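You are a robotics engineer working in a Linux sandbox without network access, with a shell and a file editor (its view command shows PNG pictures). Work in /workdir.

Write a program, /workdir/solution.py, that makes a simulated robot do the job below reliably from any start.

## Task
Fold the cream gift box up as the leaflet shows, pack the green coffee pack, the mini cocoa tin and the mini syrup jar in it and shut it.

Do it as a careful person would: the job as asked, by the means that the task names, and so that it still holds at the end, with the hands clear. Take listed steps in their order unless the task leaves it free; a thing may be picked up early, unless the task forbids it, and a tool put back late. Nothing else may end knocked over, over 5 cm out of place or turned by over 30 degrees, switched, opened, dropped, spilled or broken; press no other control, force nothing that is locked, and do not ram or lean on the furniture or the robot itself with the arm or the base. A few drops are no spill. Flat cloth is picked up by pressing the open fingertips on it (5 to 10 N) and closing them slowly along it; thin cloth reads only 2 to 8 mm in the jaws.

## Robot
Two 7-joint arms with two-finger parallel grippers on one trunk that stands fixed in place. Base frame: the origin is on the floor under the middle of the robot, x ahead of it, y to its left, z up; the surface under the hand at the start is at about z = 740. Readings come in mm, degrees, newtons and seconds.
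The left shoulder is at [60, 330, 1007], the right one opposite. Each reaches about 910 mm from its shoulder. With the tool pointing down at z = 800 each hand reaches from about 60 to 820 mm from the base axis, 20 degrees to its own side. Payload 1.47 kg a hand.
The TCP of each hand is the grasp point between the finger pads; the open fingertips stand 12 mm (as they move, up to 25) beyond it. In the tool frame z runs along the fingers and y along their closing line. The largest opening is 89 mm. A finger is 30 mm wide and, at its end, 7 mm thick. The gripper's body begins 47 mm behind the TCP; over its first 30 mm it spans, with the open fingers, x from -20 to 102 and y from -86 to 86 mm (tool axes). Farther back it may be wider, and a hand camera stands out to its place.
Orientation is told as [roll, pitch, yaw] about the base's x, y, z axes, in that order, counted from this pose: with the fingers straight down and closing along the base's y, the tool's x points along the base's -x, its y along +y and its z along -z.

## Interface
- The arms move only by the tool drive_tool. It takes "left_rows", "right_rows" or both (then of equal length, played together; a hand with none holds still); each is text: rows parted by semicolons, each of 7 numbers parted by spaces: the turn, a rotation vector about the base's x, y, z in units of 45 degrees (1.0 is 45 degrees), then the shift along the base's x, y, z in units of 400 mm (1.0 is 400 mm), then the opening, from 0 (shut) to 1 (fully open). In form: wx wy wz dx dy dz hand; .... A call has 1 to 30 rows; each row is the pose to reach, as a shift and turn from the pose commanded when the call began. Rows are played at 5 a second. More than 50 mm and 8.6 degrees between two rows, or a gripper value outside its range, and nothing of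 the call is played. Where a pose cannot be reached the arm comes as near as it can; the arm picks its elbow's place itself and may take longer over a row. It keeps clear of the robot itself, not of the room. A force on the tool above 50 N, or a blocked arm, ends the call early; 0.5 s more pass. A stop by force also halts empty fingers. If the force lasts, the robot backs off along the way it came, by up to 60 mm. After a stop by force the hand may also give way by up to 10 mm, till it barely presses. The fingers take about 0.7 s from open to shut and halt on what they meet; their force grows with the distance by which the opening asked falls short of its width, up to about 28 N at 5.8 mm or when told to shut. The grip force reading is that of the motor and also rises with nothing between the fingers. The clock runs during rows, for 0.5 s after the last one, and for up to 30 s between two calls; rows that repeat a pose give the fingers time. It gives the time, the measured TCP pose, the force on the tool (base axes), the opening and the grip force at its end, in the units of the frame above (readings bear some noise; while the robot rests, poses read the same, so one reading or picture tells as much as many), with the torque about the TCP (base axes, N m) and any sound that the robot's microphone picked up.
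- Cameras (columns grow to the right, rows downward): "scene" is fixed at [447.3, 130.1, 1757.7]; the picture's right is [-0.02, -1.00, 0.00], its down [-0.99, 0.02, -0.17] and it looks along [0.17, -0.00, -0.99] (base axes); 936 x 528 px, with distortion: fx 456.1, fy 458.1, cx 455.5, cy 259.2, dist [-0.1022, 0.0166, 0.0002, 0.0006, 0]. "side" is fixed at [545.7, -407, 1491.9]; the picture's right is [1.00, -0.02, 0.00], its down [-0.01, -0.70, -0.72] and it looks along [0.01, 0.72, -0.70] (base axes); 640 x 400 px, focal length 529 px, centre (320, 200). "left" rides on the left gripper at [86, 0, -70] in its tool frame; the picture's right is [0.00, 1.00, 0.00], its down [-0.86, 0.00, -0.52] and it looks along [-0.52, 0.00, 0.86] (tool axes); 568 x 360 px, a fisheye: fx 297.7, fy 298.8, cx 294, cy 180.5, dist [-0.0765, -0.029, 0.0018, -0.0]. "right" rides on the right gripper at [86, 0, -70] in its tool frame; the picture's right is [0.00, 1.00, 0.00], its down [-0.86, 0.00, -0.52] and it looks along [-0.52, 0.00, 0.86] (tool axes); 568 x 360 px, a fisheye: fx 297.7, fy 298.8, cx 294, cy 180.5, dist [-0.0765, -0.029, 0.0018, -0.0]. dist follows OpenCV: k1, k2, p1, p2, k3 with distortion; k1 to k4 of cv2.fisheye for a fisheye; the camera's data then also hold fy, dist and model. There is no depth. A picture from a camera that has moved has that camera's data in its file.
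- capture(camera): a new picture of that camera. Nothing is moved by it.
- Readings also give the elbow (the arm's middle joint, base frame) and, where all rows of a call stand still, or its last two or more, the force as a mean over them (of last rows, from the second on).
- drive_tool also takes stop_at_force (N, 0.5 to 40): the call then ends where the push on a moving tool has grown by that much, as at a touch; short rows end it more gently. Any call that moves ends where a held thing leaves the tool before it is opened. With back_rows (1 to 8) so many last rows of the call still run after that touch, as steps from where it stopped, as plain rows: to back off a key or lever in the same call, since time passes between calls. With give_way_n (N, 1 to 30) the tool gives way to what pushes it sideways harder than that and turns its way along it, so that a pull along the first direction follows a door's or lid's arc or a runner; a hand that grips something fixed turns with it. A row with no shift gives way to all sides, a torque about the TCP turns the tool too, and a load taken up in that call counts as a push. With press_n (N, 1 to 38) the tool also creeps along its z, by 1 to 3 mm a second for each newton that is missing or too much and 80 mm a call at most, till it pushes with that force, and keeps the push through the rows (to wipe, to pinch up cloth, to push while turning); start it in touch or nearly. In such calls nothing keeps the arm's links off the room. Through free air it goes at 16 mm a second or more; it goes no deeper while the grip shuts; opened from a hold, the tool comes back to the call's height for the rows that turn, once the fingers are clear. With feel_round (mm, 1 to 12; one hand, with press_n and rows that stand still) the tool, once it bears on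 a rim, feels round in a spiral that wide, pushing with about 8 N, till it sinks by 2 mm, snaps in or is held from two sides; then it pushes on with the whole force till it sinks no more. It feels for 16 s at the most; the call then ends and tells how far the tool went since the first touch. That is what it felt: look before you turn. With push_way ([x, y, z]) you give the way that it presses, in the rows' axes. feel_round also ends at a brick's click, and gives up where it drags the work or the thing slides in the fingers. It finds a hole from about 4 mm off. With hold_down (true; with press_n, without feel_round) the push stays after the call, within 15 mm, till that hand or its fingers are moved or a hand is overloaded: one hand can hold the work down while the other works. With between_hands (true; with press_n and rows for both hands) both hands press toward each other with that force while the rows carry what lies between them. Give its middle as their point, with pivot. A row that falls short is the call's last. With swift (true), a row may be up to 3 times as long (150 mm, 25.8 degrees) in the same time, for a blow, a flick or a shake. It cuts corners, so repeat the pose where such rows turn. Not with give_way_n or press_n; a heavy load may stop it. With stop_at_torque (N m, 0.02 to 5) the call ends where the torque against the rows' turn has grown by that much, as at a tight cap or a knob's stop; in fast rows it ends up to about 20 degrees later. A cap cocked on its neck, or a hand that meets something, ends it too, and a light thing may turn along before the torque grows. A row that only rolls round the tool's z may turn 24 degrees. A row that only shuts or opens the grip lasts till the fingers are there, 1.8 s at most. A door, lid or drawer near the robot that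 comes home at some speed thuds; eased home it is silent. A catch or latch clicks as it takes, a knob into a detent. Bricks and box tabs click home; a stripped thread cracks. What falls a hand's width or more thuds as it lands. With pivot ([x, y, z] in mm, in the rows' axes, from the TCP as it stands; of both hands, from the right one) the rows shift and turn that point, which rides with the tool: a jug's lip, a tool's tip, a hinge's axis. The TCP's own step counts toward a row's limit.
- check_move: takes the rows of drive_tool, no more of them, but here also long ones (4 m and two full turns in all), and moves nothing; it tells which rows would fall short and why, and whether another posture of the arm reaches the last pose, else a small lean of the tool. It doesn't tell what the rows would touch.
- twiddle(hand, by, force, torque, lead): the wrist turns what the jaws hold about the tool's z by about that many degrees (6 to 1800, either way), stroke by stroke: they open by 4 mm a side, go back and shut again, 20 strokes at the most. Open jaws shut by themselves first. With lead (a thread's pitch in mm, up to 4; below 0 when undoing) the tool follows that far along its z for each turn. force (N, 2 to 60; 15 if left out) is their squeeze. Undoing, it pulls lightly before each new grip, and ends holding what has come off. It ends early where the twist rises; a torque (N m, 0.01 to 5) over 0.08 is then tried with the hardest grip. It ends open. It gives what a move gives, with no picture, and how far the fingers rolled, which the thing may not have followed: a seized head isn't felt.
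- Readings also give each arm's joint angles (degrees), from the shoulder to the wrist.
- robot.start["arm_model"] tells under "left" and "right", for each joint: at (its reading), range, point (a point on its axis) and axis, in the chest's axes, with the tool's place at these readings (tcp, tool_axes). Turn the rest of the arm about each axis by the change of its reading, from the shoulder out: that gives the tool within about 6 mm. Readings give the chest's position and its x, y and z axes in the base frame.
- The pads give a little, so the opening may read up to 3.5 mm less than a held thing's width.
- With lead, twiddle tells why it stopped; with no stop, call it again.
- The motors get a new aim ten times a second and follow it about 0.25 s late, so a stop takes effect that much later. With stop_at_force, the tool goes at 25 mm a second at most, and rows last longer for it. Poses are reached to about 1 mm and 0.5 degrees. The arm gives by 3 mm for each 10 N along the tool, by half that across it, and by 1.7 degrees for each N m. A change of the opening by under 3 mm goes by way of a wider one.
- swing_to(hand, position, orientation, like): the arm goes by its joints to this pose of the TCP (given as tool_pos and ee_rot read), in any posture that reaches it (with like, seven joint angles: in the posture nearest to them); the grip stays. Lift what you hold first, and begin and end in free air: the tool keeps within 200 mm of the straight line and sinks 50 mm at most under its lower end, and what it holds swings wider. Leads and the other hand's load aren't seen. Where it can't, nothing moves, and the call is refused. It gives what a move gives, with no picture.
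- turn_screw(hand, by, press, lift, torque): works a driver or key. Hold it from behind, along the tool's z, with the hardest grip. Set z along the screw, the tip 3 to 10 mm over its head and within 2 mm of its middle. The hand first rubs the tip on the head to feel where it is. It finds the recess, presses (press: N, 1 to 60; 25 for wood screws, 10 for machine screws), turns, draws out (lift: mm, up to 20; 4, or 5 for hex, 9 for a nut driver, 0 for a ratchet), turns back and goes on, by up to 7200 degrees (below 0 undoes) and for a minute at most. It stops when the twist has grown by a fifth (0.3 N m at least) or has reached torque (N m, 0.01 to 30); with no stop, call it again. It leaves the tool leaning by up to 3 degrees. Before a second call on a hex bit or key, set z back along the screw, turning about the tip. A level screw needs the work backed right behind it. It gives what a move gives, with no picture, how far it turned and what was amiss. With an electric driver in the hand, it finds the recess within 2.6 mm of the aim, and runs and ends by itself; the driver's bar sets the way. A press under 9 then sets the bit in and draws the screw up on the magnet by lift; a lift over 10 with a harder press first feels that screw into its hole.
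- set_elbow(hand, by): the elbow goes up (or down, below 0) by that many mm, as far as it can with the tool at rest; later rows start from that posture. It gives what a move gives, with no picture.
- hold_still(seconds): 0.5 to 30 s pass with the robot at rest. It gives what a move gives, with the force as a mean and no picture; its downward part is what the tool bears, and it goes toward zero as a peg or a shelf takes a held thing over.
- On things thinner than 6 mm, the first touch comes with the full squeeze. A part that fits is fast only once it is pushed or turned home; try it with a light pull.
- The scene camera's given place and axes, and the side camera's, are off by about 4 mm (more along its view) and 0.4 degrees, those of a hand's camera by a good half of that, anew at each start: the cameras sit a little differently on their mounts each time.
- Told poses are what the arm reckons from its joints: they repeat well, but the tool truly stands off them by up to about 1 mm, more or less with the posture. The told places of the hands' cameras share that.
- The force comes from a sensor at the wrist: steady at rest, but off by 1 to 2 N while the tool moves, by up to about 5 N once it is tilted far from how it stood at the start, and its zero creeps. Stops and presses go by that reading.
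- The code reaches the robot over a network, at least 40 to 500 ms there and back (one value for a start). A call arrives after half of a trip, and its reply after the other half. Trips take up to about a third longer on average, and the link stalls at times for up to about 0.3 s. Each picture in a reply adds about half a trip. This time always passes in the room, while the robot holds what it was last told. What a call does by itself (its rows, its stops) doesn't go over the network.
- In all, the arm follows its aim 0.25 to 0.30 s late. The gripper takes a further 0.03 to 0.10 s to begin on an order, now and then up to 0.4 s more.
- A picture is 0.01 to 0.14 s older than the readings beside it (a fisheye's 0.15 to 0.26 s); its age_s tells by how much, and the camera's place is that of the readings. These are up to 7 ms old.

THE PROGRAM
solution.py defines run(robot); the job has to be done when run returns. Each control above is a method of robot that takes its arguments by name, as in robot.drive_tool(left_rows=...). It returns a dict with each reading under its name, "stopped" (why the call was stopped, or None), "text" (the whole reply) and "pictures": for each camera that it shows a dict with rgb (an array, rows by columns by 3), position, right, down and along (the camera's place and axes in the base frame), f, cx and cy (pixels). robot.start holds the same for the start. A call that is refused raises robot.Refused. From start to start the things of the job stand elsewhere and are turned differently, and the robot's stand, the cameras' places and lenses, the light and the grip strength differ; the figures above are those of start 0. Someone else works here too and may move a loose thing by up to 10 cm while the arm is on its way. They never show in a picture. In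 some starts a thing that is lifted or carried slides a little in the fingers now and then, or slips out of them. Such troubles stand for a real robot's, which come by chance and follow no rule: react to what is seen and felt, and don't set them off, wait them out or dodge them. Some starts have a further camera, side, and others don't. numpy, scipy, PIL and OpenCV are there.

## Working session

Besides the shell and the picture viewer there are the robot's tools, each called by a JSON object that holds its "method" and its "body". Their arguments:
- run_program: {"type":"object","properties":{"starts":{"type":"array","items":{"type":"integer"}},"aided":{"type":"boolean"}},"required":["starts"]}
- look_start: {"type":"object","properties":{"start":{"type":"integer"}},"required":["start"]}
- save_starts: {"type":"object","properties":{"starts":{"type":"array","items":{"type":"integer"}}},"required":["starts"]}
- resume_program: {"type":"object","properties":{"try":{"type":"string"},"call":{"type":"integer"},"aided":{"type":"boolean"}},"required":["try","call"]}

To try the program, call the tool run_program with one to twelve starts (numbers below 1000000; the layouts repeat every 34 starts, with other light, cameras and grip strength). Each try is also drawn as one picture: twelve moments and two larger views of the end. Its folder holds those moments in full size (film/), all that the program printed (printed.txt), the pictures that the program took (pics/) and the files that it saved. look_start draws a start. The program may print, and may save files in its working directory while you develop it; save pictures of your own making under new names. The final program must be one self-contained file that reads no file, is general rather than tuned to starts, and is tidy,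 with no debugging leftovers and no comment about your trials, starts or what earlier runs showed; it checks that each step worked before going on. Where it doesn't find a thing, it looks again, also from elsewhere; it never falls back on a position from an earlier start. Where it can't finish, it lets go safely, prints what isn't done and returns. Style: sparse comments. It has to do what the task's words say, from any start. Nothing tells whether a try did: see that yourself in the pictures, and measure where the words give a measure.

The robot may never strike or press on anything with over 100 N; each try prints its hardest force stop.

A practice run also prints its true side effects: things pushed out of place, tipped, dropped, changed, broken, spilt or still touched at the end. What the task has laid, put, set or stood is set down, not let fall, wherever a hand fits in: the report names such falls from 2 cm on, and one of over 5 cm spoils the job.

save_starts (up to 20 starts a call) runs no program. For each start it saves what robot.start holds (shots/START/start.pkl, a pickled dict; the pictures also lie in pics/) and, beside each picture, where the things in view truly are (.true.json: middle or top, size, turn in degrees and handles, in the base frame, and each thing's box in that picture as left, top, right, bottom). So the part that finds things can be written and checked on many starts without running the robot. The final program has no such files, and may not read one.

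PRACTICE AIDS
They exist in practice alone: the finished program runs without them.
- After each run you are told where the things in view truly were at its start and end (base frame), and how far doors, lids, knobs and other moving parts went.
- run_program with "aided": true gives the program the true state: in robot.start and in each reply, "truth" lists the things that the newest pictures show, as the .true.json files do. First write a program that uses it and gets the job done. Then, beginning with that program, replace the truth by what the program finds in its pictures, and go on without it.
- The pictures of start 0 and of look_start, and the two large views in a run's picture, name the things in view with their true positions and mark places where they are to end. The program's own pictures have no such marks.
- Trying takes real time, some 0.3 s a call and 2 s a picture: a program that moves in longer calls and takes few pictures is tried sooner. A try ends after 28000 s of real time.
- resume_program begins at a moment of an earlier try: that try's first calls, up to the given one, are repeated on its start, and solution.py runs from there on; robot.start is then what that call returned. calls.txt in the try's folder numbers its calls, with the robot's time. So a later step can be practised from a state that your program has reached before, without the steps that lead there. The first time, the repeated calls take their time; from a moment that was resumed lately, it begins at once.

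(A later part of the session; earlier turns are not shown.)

```bash
cd /workdir && cat dev/site.py && cat dev/main.py && cat dev/shim.py
```

```text
FLAT = card_shape({})
LOCKED = {'front ear': 90, 'back ear': 90, 'wall': 90, 'rim': 88, 'inner wall': 92}


class Site:
    """What is known of the table and the things on it."""

    def __init__(self, rig):
        self.rig, self.items = rig, goods()
        self.mounts = {camera: np.zeros(6) for camera in ('scene', 'left')}
        self.box, self.home, self.faces, self.edges = None, None, FLAT, None
        self.angles, self.loose, self.locked = {}, set(), set()

    def look(self, camera):
        return View(self.rig.robot.capture(camera=camera)['pictures'][camera], self.mounts[camera])

    def look_from(self, point, sides, height=250):
        """A picture by the left hand of a point on the table, from the first of these sides that suits the arm."""
        above = np.array([min(point[0], 700), point[1], TABLE + height])
        paths = [[WORLD.at(above + .3 * height * side, tool(-Z, side), SPAN)] for side in sides]
        plan = self.rig.enter('left', *paths)
        return self.look('left'), plan.number

    def read_room(self, view):
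        chart = Chart(view)
        self.edges = chart.edges()
        self.rig.wall = self.edges[2]
        if self.box:
            self.rig.leaflet = chart.leaflet(*self.edges)

    def search(self, view, yaws):
        chart = Chart(view)
        front, right, left = self.edges
        near = self.box.o[:2] if self.box else np.array([front + 170, right + 240])
        return fit([view], self.faces, chart.search(self.faces, near, yaws, chart.within(front - 30, right - 30, left, 450)))

    def survey(self):
        """Finds the table, the leaflet and the blank, and learns the cameras' errors from the blank's outline."""
        rig = self.rig
        self.read_room(View(rig.reply['pictures']['scene'], self.mounts['scene']))
        rig.wall -= 10
        rig.park('right')
        for attempt in range(4):
            for mount in self.mounts.values():
                mount[:] = 0
            scene = self.look('scene')
            self.box, share = self.search(scene, range(0, 360, 5))
            self.read_room(scene)
            rig.wall -= 10
            if share < .4:
                rig.park('left')
                continue
            self.spot_items(scene)
            sides, views = [-X, -Y, X, Y], []
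            for _ in range(2):
                view, k = self.look_from(self.box.out([50, 0, 0]), sides)
                views.append(view)
                sides = [sides[k - 2], sides[k - 1], sides[k - 3]] if len(sides) == 4 else sides
            box, share = fit(views, FLAT, self.box, 24)
            box, share = fit(views + [scene], FLAT, box, 24, calibrate=True)
            shares = [fit([view], FLAT, box, 3)[1] for view in views + [scene]]
            note(rig, 'survey %s %s %s' % (np.array(shares) * 100, self.mounts['scene'], self.mounts['left']))
            if min(shares) > .3:
                self.box = box
                self.shape({})
                self.read_room(scene)
                for view in [scene] + views:
                    self.spot_items(view)
                return
        raise Trouble('the flat box was not found')

    def spot_items(self, view):
        for item in self.items:
            if not item.packed:
                self.spot(item, view)

    def spot(self, item, view):
        """Looks for an item on the table in one picture, and notes its place if it is there."""
        high, low = Chart(view, item.size[2] - 4), Chart(view)
        near = high.spot(item, high.within(*self.edges, 520) & ~high.shadow(self.faces, self.box))
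        if near is None:
            return False
        yaws = [0] if item.round else range(0, 180, 10)
        frame = low.search(item.faces, near, yaws, np.linalg.norm(low.POINTS - near, axis=2) < 25)
        frame, share = fit([view], item.faces, frame, 6)
        note(self.rig, 'spot %s %s %.0f %.2f' % (item.name, frame.o[:2], frame.yaw, share))
        # A faint outline will do where a picture from elsewhere has shown the item in the same place.
        agreed = any(np.linalg.norm(place - frame.o) < 6 < np.linalg.norm(eye - view.told.o) for eye, place in item.sightings)
        item.sightings.append((view.told.o, frame.o))
        if share < (.1 if agreed else .4):
            return False
        item.frame = frame
        return True

    def spot_close(self, item, view):
        """Looks for an item in a picture by the hand: on the table and, if it was dropped, in the box too."""
        if self.spot(item, view):
            return True
        chart = Chart(view)
        mouth = [(np.array([(x, y, 54) for x, y in mirrored([(-50, 84), (50, 84)])], float), True)]
        card = chart.cover(mouth, self.box)
        for other in self.items:
            if other.packed:
                card &= ~chart.shadow(other.faces, other.frame, 1)
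        image = chart.tint(item, card) if item.dropped and card.sum() > 500 else None
        if image is None:
            return False
        floor = self.from_box(np.dstack([chart.POINTS, np.zeros(card.shape)])) < -15
        item.frame = chart.search(item.faces, self.box.o[:2], [0] if item.round else range(0, 180, 5), floor, image)
        note(self.rig, 'in box %s %s %.0f' % (item.name, self.box.into(item.frame.o), item.frame.yaw))
        return True

    def find(self, item):
        """Finds an item, looking from several places if need be."""
        if self.spot(item, self.look('scene')):
            return
        front, _, left = self.edges
        places = [self.box.out([80, y, 0]) for y in (30, 130)] * item.dropped + [item.frame.o] * bool(item.frame)
        for place in places + [np.array([front + x, left - 170]) for x in (100, 250, 380)]:
            view, _ = self.look_from(place, [-X, -Y, X])
            if self.spot_close(item, view) or self.spot(item, self.look('scene')):
                return
        raise Trouble('the %s was not found' % item.name)

    def shape(self, angles):
        self.angles.update(angles)
        self.faces = card_shape(self.angles, self.loose)
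        self.place(self.box)

    def gauge(self, name, usual):
        """Measures the angle of a crease. Where it is hidden, it is taken to be the usual one."""
        views, angles = [self.look('scene'), self.look('left')], np.arange(0, usual + 21, 3)
        shapes = [card_shape({**self.angles, name: angle}, [name]) for angle in angles]
        scores = np.array([met(views, [(face, not firm) for face, firm in faces], self.box)[0] for faces in shapes])
        best = np.where(np.abs(angles - usual) > 15, (scores - 8) / 1.3, scores).argmax()
        peak = np.maximum(scores - .7 * scores[best], 0) * (np.abs(angles - angles[best]) < 7)
        self.shape({name: peak @ angles / peak.sum() if scores[best] > 1.4 * np.median(scores) + 8 else usual})
        note(self.rig, 'gauge %s %.0f (%d/%d)' % (name, self.angles[name], scores[best], np.median(scores)))
        return self.angles[name]

    def confirm(self, name, usual, least):
        if self.gauge(name, usual) < least:
            raise Trouble('the crease of the %s is not bent enough' % name)

    def outline(self):
        """Points round the panels of the box, in its own frame, with the front wall upright."""
        return np.concatenate([ring(face, 30)[0] for face, _ in card_shape({**self.angles, 'front': 90})[::2]])

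    def place(self, box):
        corners = np.concatenate([face for face, _ in self.faces])
        parts = corners[corners[:, 2] < 75], corners[corners[:, 2] > 75]
        self.box, self.rig.solids = box, [(box, part.min(0), part.max(0)) for part in parts if len(part)]

    def locate(self, free=()):
        """Finds the box again, and tells by how much (mm) it has moved. Free hands may be moved for a better view."""
        for attempt in range(3):
            scene = self.look('scene')
            views = [scene, self.look('left')]
            box, share = fit(views, self.faces, self.box, 8)
            other, other_share = fit(views, self.faces, self.search(scene, self.box.yaw + np.arange(-60, 61, 5))[0], 8)
            if other_share > share + .08:
                box, share = other, other_share
            note(self.rig, 'locate %s %.1f share %.2f/%.2f' % (box.o[:2], box.yaw, share, other_share))
            if share > .3 or not free:
                break
            if 'right' in free:
                self.rig.park('right')
            if 'left' in free:
                self.look_from(self.box.o, [rot(Z, 120 * attempt + a) @ Y for a in (45, 90, 0)], 300)
        if share < .15:
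            if free:
                raise Trouble('the box was lost from sight')
            return 0.
        moved = np.linalg.norm(box.o - self.box.o) + 2 * abs(wrap(box.yaw - self.box.yaw))
        self.place(box)
        return moved

    def from_box(self, points):
        """How far points are outside the walls of the box, seen from above."""
        return (np.abs(self.box.into(points)[..., :2]) - [HALF_DEPTH + 4, HALF_WIDTH + 2]).max(-1)

    def hand_room(self, poses):
        """How far the hand, with the space between its fingers, stays from the edges of the box at these poses."""
        points, least = self.box.out(np.concatenate([ring(face, 6)[0] for face, _ in self.faces])), np.inf
        for p, R, gap in poses:
            x, y, z = ((points - p) @ R).T
            back = tip(gap)[2] - z
            wide = gap / 2 + np.interp(back, [10, 11, 40, 55, 70], [7, 13, 13, 22, 52])
            deep = np.where(back < 58, np.abs(x) - 15, np.abs(x - 40) - 70)
            least = min(least, np.maximum.reduce([np.abs(y) - wide, deep, -back]).min())
        return least

    def clearance(self, points, ignored=None):
        """How far points at the table's height are from the wall, the robot, the leaflet and the items."""
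        gaps = [self.rig.wall - points[..., 1], points[..., 0] - 190]
        gaps += [self.rig.from_leaflet(points)] if self.rig.leaflet else []
        gaps += [np.linalg.norm((points - item.frame.o)[..., :2], axis=-1) - item.radius
                 for item in self.items if item.frame and not item.packed and item is not ignored]
        return np.min(gaps, 0)


def steps_for(site):
    return [('find the box', site.survey),
            ('raise the front wall', lambda: raise_front(site)),
            ('raise the back wall', lambda: raise_back(site)),
            ('turn in the left ears', lambda: fold_side(site, 1)),
            ('turn in the right ears', lambda: fold_side(site, -1)),
            ('lock the left wall', lambda: lock_left(site)),
            ('lock the right wall', lambda: lock_right(site)),
            *[('pack the ' + item.name, lambda item=item: pack(site, item)) for item in site.items],
            ('bend the tuck flap', lambda: bend_tuck(site)),
            ('fold the right wing', lambda: fold_wing(site, -1)),
            ('fold the left wing', lambda: fold_wing(site, 1)),
            ('shut the lid', lambda: shut_lid(site))]


def stand_back(site):
    """Sets down any load, lets go and takes both hands away."""
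    rig = site.rig
    for h in HANDS:
        try:
            if h in rig.held and rig.gap(h) > 20:
                rig.feel(h, -Z, 2, 90, 3)
            if h in rig.held:
                rig.release(h, min(rig.gap(h) + 18, SPAN), 70)
            elif rig.cmd[h][0][2] < TABLE + 150:
                rig.go(h, backed(rig.cmd[h], 70), step=15)
        except (Trouble, rig.robot.Refused) as trouble:
            print('While letting go:', trouble)
    try:
        rig.park(*HANDS)
    except (Trouble, rig.robot.Refused) as trouble:
        print('While moving away:', trouble)


def work(site):
    steps = steps_for(site)
    for number, (name, step) in enumerate(steps):
        for attempt in range(4):
            try:
                note(site.rig, '== ' + name)
                step()
                break
            except (Trouble, site.rig.robot.Refused) as trouble:
                print('Trouble in the step "%s": %s' % (name, trouble))
                stand_back(site)
        else:
            print('Not done:', ', '.join(name for name, _ in steps[number:]))
            return
    stand_back(site)
    print('The box is folded, packed and shut.')


def run(robot):
    work(Site(Rig(robot)))


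# ---- dev shim ----
import builtins, json, time
np.set_printoptions(precision=1,suppress=True,linewidth=200)
_log=open('log.txt','w')
_jl=open('joints.txt','w')
def print(*a): builtins.print(*a,file=_log,flush=True)
MODEL={'left': {'at': [-66.89, -62.67, 31.98, 135.38, 28.77, 101.67, 135.32], 'range': [[-175.0, 175.0], [-116.0, 118.0], [-175.0, 175.0], [-3.0, 181.0], [-175.0, 175.0], [-95.0, 178.0], [-175.0, 175.0]], 'point': [[60.0, 330.0, 0.0], [60.0, 330.0, 0.0], [-42.2, 90.6, 134.5], [-8.6, 98.5, 174.1], [246.7, 297.7, 310.0], [246.7, 297.7, 310.0], [301.0, 350.9, 213.0]], 'axis': [[0.0, 0.0, -1.0], [-0.9198, 0.3925, 0.0], [0.3487, 0.8171, -0.4592], [-0.6847, 0.5566, 0.4705], [-0.6977, -0.6872, -0.2025], [-0.7016, 0.7126, -0.001], [-0.0009, 0.0006, 1.0]], 'slides': [False, False, False, False, False, False, False], 'tcp': [301.1, 350.8, 63.2], 'tool_axes': [[-1.0, 0.0021, -0.0009], [0.0021, 1.0, -0.0006], [0.0009, -0.0006, -1.0]]}, 'right': {'at': [36.18, 12.6, 6.88, 90.8, -1.54, 76.71, -136.75], 'range': [[-175.0, 175.0], [-116.0, 118.0], [-175.0, 175.0], [-3.0, 181.0], [-175.0, 175.0], [-95.0, 178.0], [-175.0, 175.0]], 'point': [[60.0, -330.0, 0.0], [60.0, -330.0, 0.0], [111.6, -292.3, 285.9], [148.9, -257.2, 274.6], [406.1, -18.1, 271.1], [406.1, -18.1, 271.1], [461.5, 34.0, 174.1]], 'axis': [[0.0, 0.0, 1.0], [-0.5903, 0.8072, 0.0], [0.1761, 0.1288, 0.9759], [-0.6804, 0.7323, 0.0261], [0.7088, 0.6668, -0.2302], [-0.6852, 0.7284, -0.0001], [-0.0001, -0.0003, -1.0]], 'slides': [False, False, False, False, False, False, False], 'tcp': [461.4, 33.9, 24.3], 'tool_axes': [[-1.0, -0.0001, 0.0001], [-0.0001, 1.0, -0.0003], [-0.0001, -0.0003, -1.0]]}}
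TRUTH={}; FRESH={}
class Spy:
    def __init__(s,robot):
        s.r=robot; s.start=dict(robot.start); s.start.setdefault('arm_model',MODEL); s.Refused=robot.Refused; s.n=0; s.t=s.start.get('t',0); s.note(s.start)
    def note(s,r):
        s.t=r.get('t',s.t)
        if 'left_joint angles' in r: _jl.write(json.dumps([s.n]+[r[h+k] for h in HANDS for k in('_joint angles','_tool_pos','_ee_rot','_elbow','_force','_finger_gap')])+'\n'); _jl.flush()
        if r.get('truth'):
            FRESH.clear()
            for t in r['truth']: k=t['name'].replace('cream gift box ',''); TRUTH[k]=FRESH[k]=t
        odd={k:v for k,v in r.items() if k not in('text','truth','pictures','t','stopped','arm_model','taken','age_s') and not k.startswith(('head pan','left_','right_','chest','stops so far','stopped')) and 'joints allow' not in k}
        if odd or r.get('stopped'): print('   ! call',s.n,(r.get('stopped') or '')[:90],str(odd)[:200])
    def __getattr__(s,name):
        def f(**kw):
            s.n+=1; r=getattr(s.r,name)(**kw); s.note(r)
            if name=='swing_to': print('   swing',kw['hand'],np.array(kw['like']).round(),np.array(r[kw['hand']+'_joint angles']).round(),r['t'])
            return r
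        return f
PIV={'front wall':(-51.4,0),'back wall':(51.4,0),'left outer wall':(0,93.2),'right outer wall':(0,-93.2),'cream gift box':(0,0)}
def truebox():
    t=TRUTH['cream gift box']; P=[];Q=[]
    for k,uv in PIV.items():
        if k in FRESH: P.append(uv); Q.append(FRESH[k].get('pivot',FRESH[k]['centre'])[:2])
    yaw=t['yaw']+90
    if len(P)<3: return Frame.flat(*t['centre'][:2],yaw)
    P=np.array(P,float);Q=np.array(Q,float); p=P-P.mean(0); q=Q-Q.mean(0)
    y2=np.degrees(np.arctan2((p[:,0]*q[:,1]-p[:,1]*q[:,0]).sum(),(p*q).sum())); yaw=yaw+np.clip(wrap(y2-yaw),-.5,.5)*.7
    return Frame.flat(*(Q.mean(0)-rot(Z,yaw)[:2,:2]@P.mean(0)),yaw)
SHORT={'front wall':'F','back wall':'B','lid':'lid','tuck flap':'tuck'}
for s_,S_ in(('left','L'),('right','R')): SHORT.update({s_+' front ear':S_+'fe',s_+' back ear':S_+'be',s_+' outer wall':S_+'o',s_+' wall top':S_+'t',s_+' inner wall':S_+'i',s_+' lid wing':S_+'w'})
def st(rig,tag,h=None,B=None):
    t=TRUTH.get('cream gift box')
    s='%s c%d t%.0f '%(tag,rig.robot.n,rig.robot.t)
    if h: s+='F%s gap%.1f/%.1f '%(rig.force(h) if B is None else B.R.T@rig.force(h),rig.gap(h),rig.reply.get(h+'_finger_force',0))
    if t: s+=' '.join('%s%s%.0f'%(v,'=' if k in FRESH else '~',TRUTH[k]['now']) for k,v in SHORT.items() if k in TRUTH and abs(TRUTH[k]['now'])>1.5)+' box%s %.0f t%s'%([int(c) for c in t['centre']],wrap(t['yaw']+90),t['tilt'])
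    print(s)
def snap(rig,c,name):
    p=rig.robot.capture(camera=c)['pictures'][c]; cv2.imwrite(name+'.png',p['rgb'][...,::-1]); json.dump({k:(v.tolist() if hasattr(v,'tolist') else v) for k,v in p.items() if k!='rgb'},open(name+'.json','w')); return p

def note(rig,tag,h=None): st(rig,tag+(' '+h[0].upper() if h else ''),h)

import pickle, base64
def _fr(f): return f and (f.o.tolist(),f.R.tolist())
def save_state(site,name):
    r=site.rig
    pickle.dump(dict(step=name,n=r.robot.n,box=_fr(site.box),edges=site.edges,wall=r.wall,leaflet=_fr(r.leaflet),mounts={k:v.tolist() for k,v in site.mounts.items()},
        home=_fr(site.home),angles=site.angles,loose=site.loose,locked=site.locked,items=[(_fr(i.frame),i.packed) for i in site.items],held=r.held,cmd={h:(c[0].tolist(),c[1].tolist(),float(c[2])) for h,c in r.cmd.items()},truth=TRUTH),open('state_%d.pkl'%r.robot.n,'wb'))
def load_state(robot,text):
    d=pickle.loads(base64.b64decode(text)); TRUTH.update(d['truth']); spy=Spy(robot); spy.n=d['n']; site=Site(Rig(spy)); r=site.rig
    fr=lambda f: f and Frame(f[0],np.array(f[1]))
    site.box,site.edges,r.wall,r.leaflet,site.angles,site.loose,r.held=fr(d['box']),d['edges'],d['wall'],fr(d['leaflet']),d['angles'],d['loose'],d['held']
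    for k,v in d['mounts'].items(): site.mounts[k][:]=v
    for i,(f,p) in zip(site.items,d['items']): i.frame,i.packed=fr(f),p
    r.cmd={h:(np.array(c[0]),np.array(c[1]),c[2]) for h,c in d['cmd'].items()}
    site.locked=d.get('locked',set()); site.shape({}); site.home=fr(d.get('home')) or site.box
    return site,d['step']
_steps_for=steps_for
FIRST=LAST=None
def steps_for(site):
    steps=_steps_for(site); names=[n for n,_ in steps]
    steps=steps[names.index(FIRST) if FIRST else 0:names.index(LAST)+1 if LAST else None]
    def wrapped(name,step):
        def f():
            if hasattr(site.rig.robot,'n'): save_state(site,name)
            step()
            if name==LAST: save_state(site,(names+[''])[names.index(name)+1]); raise Done
        return f
    return [(n,wrapped(n,s)) for n,s in steps]
class Done(Exception): pass
VERB=False
_play=Rig.play
def _vplay(rig,paths,*a,**k):
    _play(rig,paths,*a,**k)
    if VERB:
        h=list(paths)[0]; B=truebox() if TRUTH else WORLD
        st(rig,'   . %s %s'%(h[0].upper(),B.into(rig.point(h,tip(rig.gap(h))))),h)
Rig.play=_vplay

DROPS={}
_play2=Rig.play
def _dplay(rig,paths,step=45.,turn=8.,touch=None):
    what=rig.held.get('left',[None])[0]
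    if DROPS.get(what) and list(paths)==['left']:
        B=truebox(); rows=dense([rig.cmd['left']]+list(paths['left']),step,turn); ys=[B.into(r[0])[1] for r in [rig.cmd['left']]+rows]; y=DROPS[what][0]
        if ys[0]>y>=ys[-1]:
            DROPS[what].pop(0); k=next(i for i,v in enumerate(ys[1:]) if v<=y); at=between(([rig.cmd['left']]+rows)[k],rows[k],(ys[k]-y)/(ys[k]-ys[k+1]))
            _play2(rig,{'left':rows[:k]+[at]},step,turn); g=rig.gap('left'); held=rig.held.pop('left'); rig.grip('left',g+10); rig.move('left',60*Z); rig.grip('left',0); print('DROPPED',what,y)
            raise Trouble('the %s slipped out of the fingers' % what)
    return _play2(rig,paths,step,turn,touch)
Rig.play=_dplay
```

```bash
cd /workdir && cat dev/core.py
```

```text
import functools
import heapq
import itertools
import re

import cv2
import numpy as np
from scipy import ndimage, optimize
from scipy.spatial.transform import Rotation

X, Y, Z = np.eye(3)
DOWN = np.diag([-1., 1., -1.])
HANDS = ('left', 'right')
SIDE = {'left': 1, 'right': -1}
HAND = {1: 'left', -1: 'right'}
OTHER = {'left': 'right', 'right': 'left'}
TABLE = 740.
SPAN = 88.7
AMPLE = 24.
CARRY, HOVER = 68., 100.
MAST = np.array([-105., 0.])


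class Trouble(Exception):
    pass


def unit(v):
    v = np.asarray(v, float)
    return v / np.linalg.norm(v)


def rot(axis, deg):
    return Rotation.from_rotvec(unit(axis) * np.radians(deg)).as_matrix()


def rotvec(R):
    return Rotation.from_matrix(R).as_rotvec()


def wrap(deg):
    return (deg + 180) % 360 - 180


def sin(deg):
    return np.sin(np.radians(deg))


def cos(deg):
    return np.cos(np.radians(deg))


def tool(fingers, camera):
    """Tool orientation from the way the fingers point and the side the camera is on."""
    z = unit(fingers)
    x = unit(camera - z * (camera @ z))
    return np.stack([x, np.cross(z, x), z], 1)


def tip(gap, x=0., y=0.):
    """A point level with the fingertips, in the tool frame."""
    return np.array([x, y, np.interp(gap / SPAN, [0, .25, .5, .75, 1], [23.7, 24.6, 23.3, 19, 11.7])])


class Frame:
    def __init__(self, o, R):
        self.o, self.R = np.asarray(o, float), R

    @staticmethod
    def flat(x, y, yaw):
        return Frame([x, y, TABLE], rot(Z, yaw))

    @property
    def yaw(self):
        return np.degrees(np.arctan2(self.R[1, 0], self.R[0, 0]))

    def out(self, p):
        return self.o + np.asarray(p, float) @ self.R.T

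    def into(self, p):
        return (np.asarray(p, float) - self.o) @ self.R

    def sub(self, p, R=np.eye(3)):
        return Frame(self.out(p), self.R @ R)

    def at(self, p, R, gap, point=None):
        """The pose (TCP, orientation, gap) that puts a point of the tool, by default its tip, at p."""
        R = self.R @ R
        return self.out(p) - R @ (tip(gap) if point is None else point), R, gap


WORLD = Frame(np.zeros(3), np.eye(3))


def shifted(pose, by, gap=None):
    return pose[0] + by, pose[1], pose[2] if gap is None else gap


def backed(pose, mm, gap=None):
    return shifted(pose, -mm * pose[1][:, 2], gap)


def raised(pose, height):
    return shifted(pose, Z * max(0, TABLE + height - pose[0][2]))


def turned(pose, point, axis, deg):
    R = rot(axis, deg)
    return point + R @ (pose[0] - point), R @ pose[1], pose[2]


def between(a, b, k):
    turn = Rotation.from_rotvec(rotvec(b[1] @ a[1].T) * k).as_matrix()
    return a[0] + (b[0] - a[0]) * k, turn @ a[1], a[2] + (b[2] - a[2]) * k


def rows_needed(a, b, step, turn):
    return int(max(np.linalg.norm(b[0] - a[0]) / step, np.degrees(np.linalg.norm(rotvec(b[1] @ a[1].T))) / turn,
                   abs(b[2] - a[2]) / max(step, 4), 1e-3) - 1e-6) + 1


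def dense(path, step, turn):
    out = []
    for a, b in zip(path, path[1:]):
        n = rows_needed(a, b, step, turn)
        out += [between(a, b, (k + 1) / n) for k in range(n)]
    return out


class Arm:
    RADII = np.array([56, 56, 58, 56, 52, 54, 50, 30, 46, 56, 54, 50, 50, 28, 24, 24, 24.])
    LINKS = 11
    HAND = np.array([[0, 0, -150], [-5, 0, -90], [86, 0, -70], [0, 40, -50], [0, -40, -50], [0, 0, 2.]])

    def __init__(self, model, chest, side):
        self.side = side
        self.axes = np.array([unit(a) for a in model['axis']])
        self.points = np.array(model['point']) + chest
        self.zero = np.array(model['at'])
        self.tcp = np.array(model['tcp']) + chest
        self.R = Rotation.from_matrix(np.array(model['tool_axes']).T).as_matrix()
        self.low, self.high = np.array(model['range']).T
        self.low[3] += 15  # The elbow is never quite straight.
        self.K = np.array([np.cross(np.eye(3), a) for a in self.axes])
        self.KK = self.K @ self.K

    def fk(self, q):
        d = (q - self.zero)[:, None, None]
        R, t, P, A = np.eye(3), np.zeros(3), [], []
        for a, p, Q in zip(self.axes, self.points, np.eye(3) + sin(d) * self.K + (1 - cos(d)) * self.KK):
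            P.append(R @ p + t)
            A.append(R @ a)
            R = R @ Q
            t = P[-1] - R @ p
        return R @ self.tcp + t, R @ self.R, np.array(P), np.array(A)

    def ik(self, q, p, R, tries=12):
        """Least joint motion from q, as the rows are played. Gives the joints, the miss and the free direction."""
        for _ in range(tries):
            t, Q, P, A = self.fk(q)
            D = R @ Q.T
            e = np.r_[(p - t) / 300, D[2, 1] - D[1, 2], D[0, 2] - D[2, 0], D[1, 0] - D[0, 1]] * [1, 1, 1, .5, .5, .5]
            J = np.vstack([np.cross(A, t - P).T / 300, A.T])
            if np.abs(e).max() < 2e-3:
                break
            d = J.T @ np.linalg.solve(J @ J.T + 1e-4 * np.eye(6), e)
            q = q + np.degrees(d * min(1, .3 / np.abs(d).max()))
        return q, np.abs(e).max() * 300, J

    def postures(self, p, R):
        """Postures that reach a pose: elbow up, then swung round to either side."""
        sign = np.sign(self.axes[0, 2])
        w = p - R[:, 2] * 247 - self.points[0]
        q = np.array([sign * np.degrees(np.arctan2(w[1], w[0])), 20, 0, 100, 0, 60, 0])
        for pose in dense([(*self.fk(q)[:2], 0), (p, R, 0)], 60, 20):
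            q, miss, J = self.ik(q, *pose[:2])
        found = [q]
        for way in (1, -1):
            q, last = found[0], way * np.array([1., 0, -1, 0, 0, 0, 0])
            for k in range(10):
                free = np.linalg.svd(self.ik(q, p, R)[2])[2][-1]
                last = free * np.sign(free @ last)
                q = self.ik(q + 14 * last, p, R)[0]
                found += [q] * (k % 2)
        return [wrap(q) for q in found] if miss < 2 else []

    def spheres(self, q):
        """The links as spheres; the housings of elbow and wrist stand out to the arm's own side."""
        t, R, P, A = self.fk(q)
        upper, fore = P[3] - P[1], A[4] * ((P[3] - P[5]) @ A[4])
        elbow, wrist = self.side * A[3], self.side * A[5]
        return np.array([P[1] + .35 * upper + 20 * elbow, P[1] + .7 * upper, P[3], P[3] + 68 * elbow,
                         P[5] + fore + 50 * elbow, P[5] + .75 * fore + 10 * elbow, P[5] + .48 * fore,
                         P[5] + .22 * fore + 70 * wrist, P[5] + 58 * wrist, P[5], t - 235 * R[:, 2],
                         *(t + self.HAND @ R.T)])


class Plan:
    """A way to the start of a path: rows out, perhaps a swing of the joints, and rows back."""

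    def __init__(self, least, cost, path, first, out, swing=None, back=()):
        self.least, self.path, self.first = least, path, first
        self.score = min(least, 40) - cost - .3 * max(abs(first[2]) - 45, 0)
        self.out, self.swing, self.back, self.number = out, swing, back, 0


class Rig:
    def __init__(self, robot):
        self.robot, self.reply = robot, robot.start
        chest = np.array(robot.start['chest position'])
        self.arm = {h: Arm(robot.start['arm_model'][h], chest, SIDE[h]) for h in HANDS}
        self.cmd = {h: (*self.pose(h), min(self.gap(h), SPAN)) for h in HANDS}
        self.wall, self.leaflet, self.solids, self.others = np.inf, None, [], None
        self.held, self.clicks = {}, 0

    def pose(self, h):
        R = Rotation.from_euler('xyz', self.reply[h + '_ee_rot'], degrees=True).as_matrix() @ DOWN
        return np.array(self.reply[h + '_tool_pos'], float), R

    def point(self, h, point):
        p, R = self.pose(h)
        return p + R @ point

    def gap(self, h):
        return self.reply[h + '_finger_gap']

    def force(self, h):
        return np.array(self.reply[h + '_force'], float)

    def joints(self, h):
        return np.array(self.reply[h + '_joint angles'], float)

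    def astray(self, h):
        """How much farther a hand is from its commanded pose than its load accounts for."""
        (p, R), (aim, aimed, _) = self.pose(h), self.cmd[h]
        return np.linalg.norm(p - aim) + 100 * np.linalg.norm(rotvec(R @ aimed.T)) - np.linalg.norm(self.force(h))

    def play(self, paths, step=45., turn=8., touch=None):
        """Moves one hand, or both in step, through lists of poses. A push that grows by touch (N) is an error."""
        paths = {h: [self.cmd[h]] + list(path) for h, path in paths.items()}
        rows = {h: [] for h in paths}
        for i in range(max(map(len, paths.values())) - 1):
            legs = {h: (p[min(i, len(p) - 1)], p[min(i + 1, len(p) - 1)]) for h, p in paths.items()}
            n = max(rows_needed(*leg, step, turn) for leg in legs.values())
            for h, leg in legs.items():
                rows[h] += [between(*leg, (k + 1) / n) for k in range(n)]
        if not rows[h]:
            return
        for i in range(0, len(rows[h]), 30):
            part = {h: r[i:i + 30] for h, r in rows.items()}
            for h, r in part.items():
                self.guard(h, r)
            self.reply = self.robot.drive_tool(**{h + '_rows': self.text(h, r) for h, r in part.items()},
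                                               **({'stop_at_force': touch} if touch else {}))
            stopped = self.reply['stopped']
            self.clicks += 'click' in str(self.reply.get('heard'))
            for h, r in part.items():
                moved = np.linalg.norm(r[-1][0] - self.cmd[h][0]) > 5
                self.cmd[h] = r[-1]
                if moved and self.astray(h) > 20:
                    stopped = stopped or 'the %s hand fell short' % h
                if stopped or moved and self.astray(h) > 4:
                    note(self, 'resync %.1f' % self.astray(h), h)
                    self.cmd[h] = (*self.pose(h), min(self.gap(h), SPAN) if stopped and h not in self.held else r[-1][2])
            for hand, (what, least) in list(self.held.items()):
                if self.gap(hand) < least:
                    del self.held[hand]
                    raise Trouble('the %s slipped out of the fingers' % what)
            if stopped and 'left the tool' in stopped:
                # Card that gives way in the jaws reads like a lost load.
                done = i + int((re.findall(r'row (\d+)', stopped) or [len(part[h])])[0])
                return self.play({h: r[max(done - 2, 0):] for h, r in rows.items()}, step, turn, touch)
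            if stopped:
                raise Trouble('a move was stopped: ' + stopped)

    def guard(self, h, rows):
        q, arm = self.joints(h), self.arm[h]
        limit = max(self.wall, (arm.spheres(q)[:, 1] + arm.RADII).max()) + 6
        for pose in rows:
            q = arm.ik(q, *pose[:2])[0]
            if (arm.spheres(q)[:, 1] + arm.RADII).max() > limit:
                raise Trouble('the %s arm would meet the wall' % h)

    def text(self, h, rows):
        p0, R0, _ = self.cmd[h]
        return ';'.join(' '.join('%.5f' % v for v in (*np.degrees(rotvec(R @ R0.T)) / 45, *(p - p0) / 400,
                                                      np.clip(gap / SPAN, 0, 1))) for p, R, gap in rows)

    def perform(self, h, *legs):
        """Enters and plays legs (hand, poses, step, action afterwards) in which the other hand has a part too."""
        self.enter(h, [pose for leg in legs if leg[0] == h for pose in leg[1]])
        for hand, poses, step, *after in legs:
            self.go(hand, *poses, step=step, turn=6)
            for action in after:
                action()

    def go(self, h, *path, **options):
        return self.play({h: path}, **options)

    def move(self, h, by, **options):
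        return self.go(h, shifted(self.cmd[h], by), **options)

    def grip(self, h, gap):
        self.cmd[h] = shifted(self.cmd[h], 0, gap)
        self.go(h, self.cmd[h])
        return self.gap(h)

    def take(self, h, what, least, most):
        """Shuts the fingers on something whose thickness lies between these bounds."""
        gap = self.grip(h, 0)
        if gap > most:
            self.grip(h, min(gap + 10, SPAN))
            gap = self.grip(h, 0)
        note(self, 'take ' + what, h)
        self.held[h] = what, min(gap, least)
        if not least < gap < most:
            raise Trouble('the %s is not in the fingers: they read %.1f mm' % (what, gap))

    def holder(self, what):
        return next((h for h, held in self.held.items() if held[0] == what), None)

    def release(self, h, gap, far):
        self.held.pop(h, None)
        self.grip(h, gap)
        self.go(h, backed(self.cmd[h], far), step=25)

    def bear(self, h, force, rest=0.):
        """Gives way, or pushes on, until the hand bears down with this force and has no sideways load."""
        for _ in range(9):
            f = self.force(h) - rest
            if abs(f[2] - force) < 3.5 and np.hypot(*f[:2]) < 2.5:
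                break
            self.move(h, np.clip([f[0] / 2.2, f[1] / 2.2, (f[2] - force) / 2.6], -5, 5), step=2.5)

    def feel(self, h, way, force, far, step):
        """Steps along a direction until the push, read at rest, has grown by force."""
        rest = self.force(h)
        for _ in range(int(far / step) + 1):
            self.move(h, way * step)
            push = (rest - self.force(h)) @ way
            if push >= force:
                return push
        return None

    def press(self, h, force):
        """Bears down on what lies just under the hand."""
        rest = self.force(h)
        if self.feel(h, -Z, 3, 12, 2.) is None:
            raise Trouble('nothing to press on')
        self.bear(h, force, rest)

    def from_leaflet(self, points):
        x, y, z = np.moveaxis(self.leaflet.into(points), -1, 0)
        return np.maximum.reduce([.48 * z - .88 * x, z - 270, np.abs(y) - 215])

    def room(self, h, q, transit=False, alone=False):
        """The least clearance (mm) of a posture from joint limits, the room and the other arm; in transit, the work too."""
        arm = self.arm[h]
        c, r, n = arm.spheres(q), arm.RADII, arm.LINKS
        gaps = [3 * np.minimum(q - arm.low, arm.high - q), self.wall - c[:, 1] - r, c[:n, 2] - r[:n] - TABLE,
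                np.linalg.norm(c[:, :2] - MAST, axis=1) - r - 35]
        if not alone:
            gaps.append(np.linalg.norm(c[:, None] - self.others[:, None], axis=3) - r[:, None] - r - 20)
            gaps[-1][:, n:, n:] += 35 if transit else 60
        if self.leaflet:
            gaps.append(self.from_leaflet(c) - r)
        if transit:
            gaps.append(c[:, 2] - r - TABLE - 25)
            for frame, low, high in self.solids:
                p = frame.into(c)
                gaps.append(np.linalg.norm(p - np.clip(p, low, high), axis=1) - r + 10)
        return min(g.min() for g in gaps)

    def rehearse(self, h, q, path, transit=False, floor=-499, alone=False):
        """The least clearance along a path of poses played from a posture, and the posture at its end."""
        least = np.inf
        for pose in dense(path, 45, 15):
            q, miss, _ = self.arm[h].ik(q, *pose[:2])
            # Near a singular shoulder or wrist there is no telling which way the arm turns.
            regular = 3 * np.hypot(q[[1, 5]], (np.abs(q[[2, 4]]) - 90) / 2).min() - 30
            least = min(least, max(regular, 2), self.room(h, q, transit, alone) if miss < 2 else -500)
            if least < floor:
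                break
        return least, q

    def high(self, h, pose):
        """A pose of the same orientation above everything on the table, on the hand's own side."""
        wrist = pose[0] - 200 * pose[1][:, 2]
        wrist[0] = np.clip(wrist[0], 280, 430)
        wrist[1] = np.clip(wrist[1], 170, min(330, self.wall - 190)) if h == 'left' else np.clip(wrist[1], -380, -170)
        p = wrist + 200 * pose[1][:, 2]
        p[2] = max(p[2], TABLE + 260)
        return p, pose[1], pose[2]

    def plan(self, h, path, later):
        """The best way to the first pose of a path, for the sake of the whole path and of later poses."""
        now, plans = self.cmd[h], []

        def best():
            return max(plans, key=lambda plan: plan.score)

        def leave(pose):
            """A hand that stands in a tight place is free to go, if that makes it no tighter."""
            least, q = self.rehearse(h, self.joints(h), [now, now, pose])
            return (max(least, 30) if least > tight - 3 else least), q

        def course(q, floor=-499):
            least, q = self.rehearse(h, q, path, False, floor)
            return min(least, self.rehearse(h, q, [path[-1], *later], False, floor, True)[0])

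        tight = self.rehearse(h, self.joints(h), [now, now])[0]
        for cost, clear in enumerate((110, 180, 260)):
            over = [raised(now, clear), raised(path[0], clear)]
            a, q = leave(over[0])
            b, q = self.rehearse(h, q, over, True)
            c, q = self.rehearse(h, q, over[1:] + path[:1])
            plans.append(Plan(min(a, b, c, course(q)), 2 * cost, path, q, over + path[:1]))
            if best().score > AMPLE:
                return best()
        exits = []
        nearer = shifted(raised(now, 150), 60 * unit((self.arm[h].points[0] - now[0]) * [1, 1, 0]))
        for way in ([raised(now, 180)], [raised(now, 270)], [raised(backed(now, 70), 220)], [raised(now, 180), self.high(h, now)],
                    [raised(now, 90), nearer, self.high(h, now)],
                    *[[raised(now, 90), turned(raised(now, 180), now[0], Z, angle)] for angle in (-40, 40)]):
            a, q = leave(way[0])
            b, q = self.rehearse(h, q, way, True)
            exits.append((min(a, b), q, way))
        for way in ([raised(path[0], 180)], [raised(path[0], 270)], [self.high(h, path[0]), raised(path[0], 180)]):
            for end in self.arm[h].postures(*way[0][:2]):
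                floor = best().score + 5
                b, first = self.rehearse(h, end, way[:1] + way, True, floor)
                if b > floor:
                    c, first = self.rehearse(h, first, way[-1:] + path[:1], False, floor)
                    b = min(b, c, course(first, floor) if c > floor else c)
                for a, q, out in exits:
                    cost = 5 + .06 * np.abs(end - q)[:6].max() + len(way) + len(out)
                    if min(a, b, 40) - cost > best().score:
                        swung = min(self.room(h, q + k * (end - q), True) for k in np.linspace(.1, .9, 9))
                        plans.append(Plan(min(a, b, swung), cost, path, first, out, (way[0], end), way[1:] + path[:1]))
        return best()

    def mind(self, h, plan=None):
        """Notes the room that an arm takes up: as it stands, or all along the path of a plan."""
        arm, postures = self.arm[h], [plan.first if plan else self.joints(h)]
        for pose in dense(plan.path if plan else [], 45, 15):
            postures.append(arm.ik(postures[-1], *pose[:2])[0])
        self.others = np.array([arm.spheres(q) for q in postures])

    def choose(self, h, paths, beside=None, enough=AMPLE, later=()):
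        """The plan for whichever path suits the arm best; the first with enough room will do."""
        self.mind(OTHER[h], beside)
        plans = []
        for number, path in enumerate(paths):
            plans.append(self.plan(h, path, later))
            plans[-1].number = number
            if plans[-1].least > enough:
                break
        return max(plans, key=lambda plan: plan.score)

    def follow(self, h, plan):
        note(self, 'plan %d least %.0f%s' % (plan.number, plan.least, ' swing' * bool(plan.swing)), h)
        if plan.least < 0:
            raise Trouble('the %s arm has no room for its next move' % h)
        self.go(h, *plan.out)
        if plan.swing:
            self.swing(h, *plan.swing)
            self.go(h, *plan.back)
        return plan

    def enter(self, h, *paths, **options):
        """Brings the hand to the first pose of one of these paths. The other one makes way if it is idle."""
        plan = self.choose(h, paths, **options)
        if plan.least < 12 and OTHER[h] not in self.held and 'beside' not in options:
            self.park(OTHER[h])
            plan = self.choose(h, paths, **options)
        return self.follow(h, plan)

    def park(self, *hands):
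        """Takes hands out of the way, as far as there is room; one may have to wait for the other."""
        for h in hands * len(hands):
            place = [330, min(300, self.wall - 190) if h == 'left' else -380, TABLE + 260]
            if np.linalg.norm(self.cmd[h][0] - place) > 50:
                plan = self.choose(h, [[WORLD.at(place, tool(-Z, camera), 40)] for camera in (-Y, X, Y)])
                if plan.least > 1:
                    self.follow(h, plan)

    def swing(self, h, pose, q):
        angles = Rotation.from_matrix(pose[1] @ DOWN.T).as_euler('xyz', degrees=True)
        self.reply = self.robot.swing_to(hand=h, position=pose[0].tolist(), orientation=angles.tolist(), like=q.tolist())
        self.cmd[h] = (pose[0], pose[1], self.cmd[h][2])
        if self.reply['stopped']:
            self.cmd[h] = (*self.pose(h), self.cmd[h][2])
            raise Trouble('a swing was stopped: ' + self.reply['stopped'])
```

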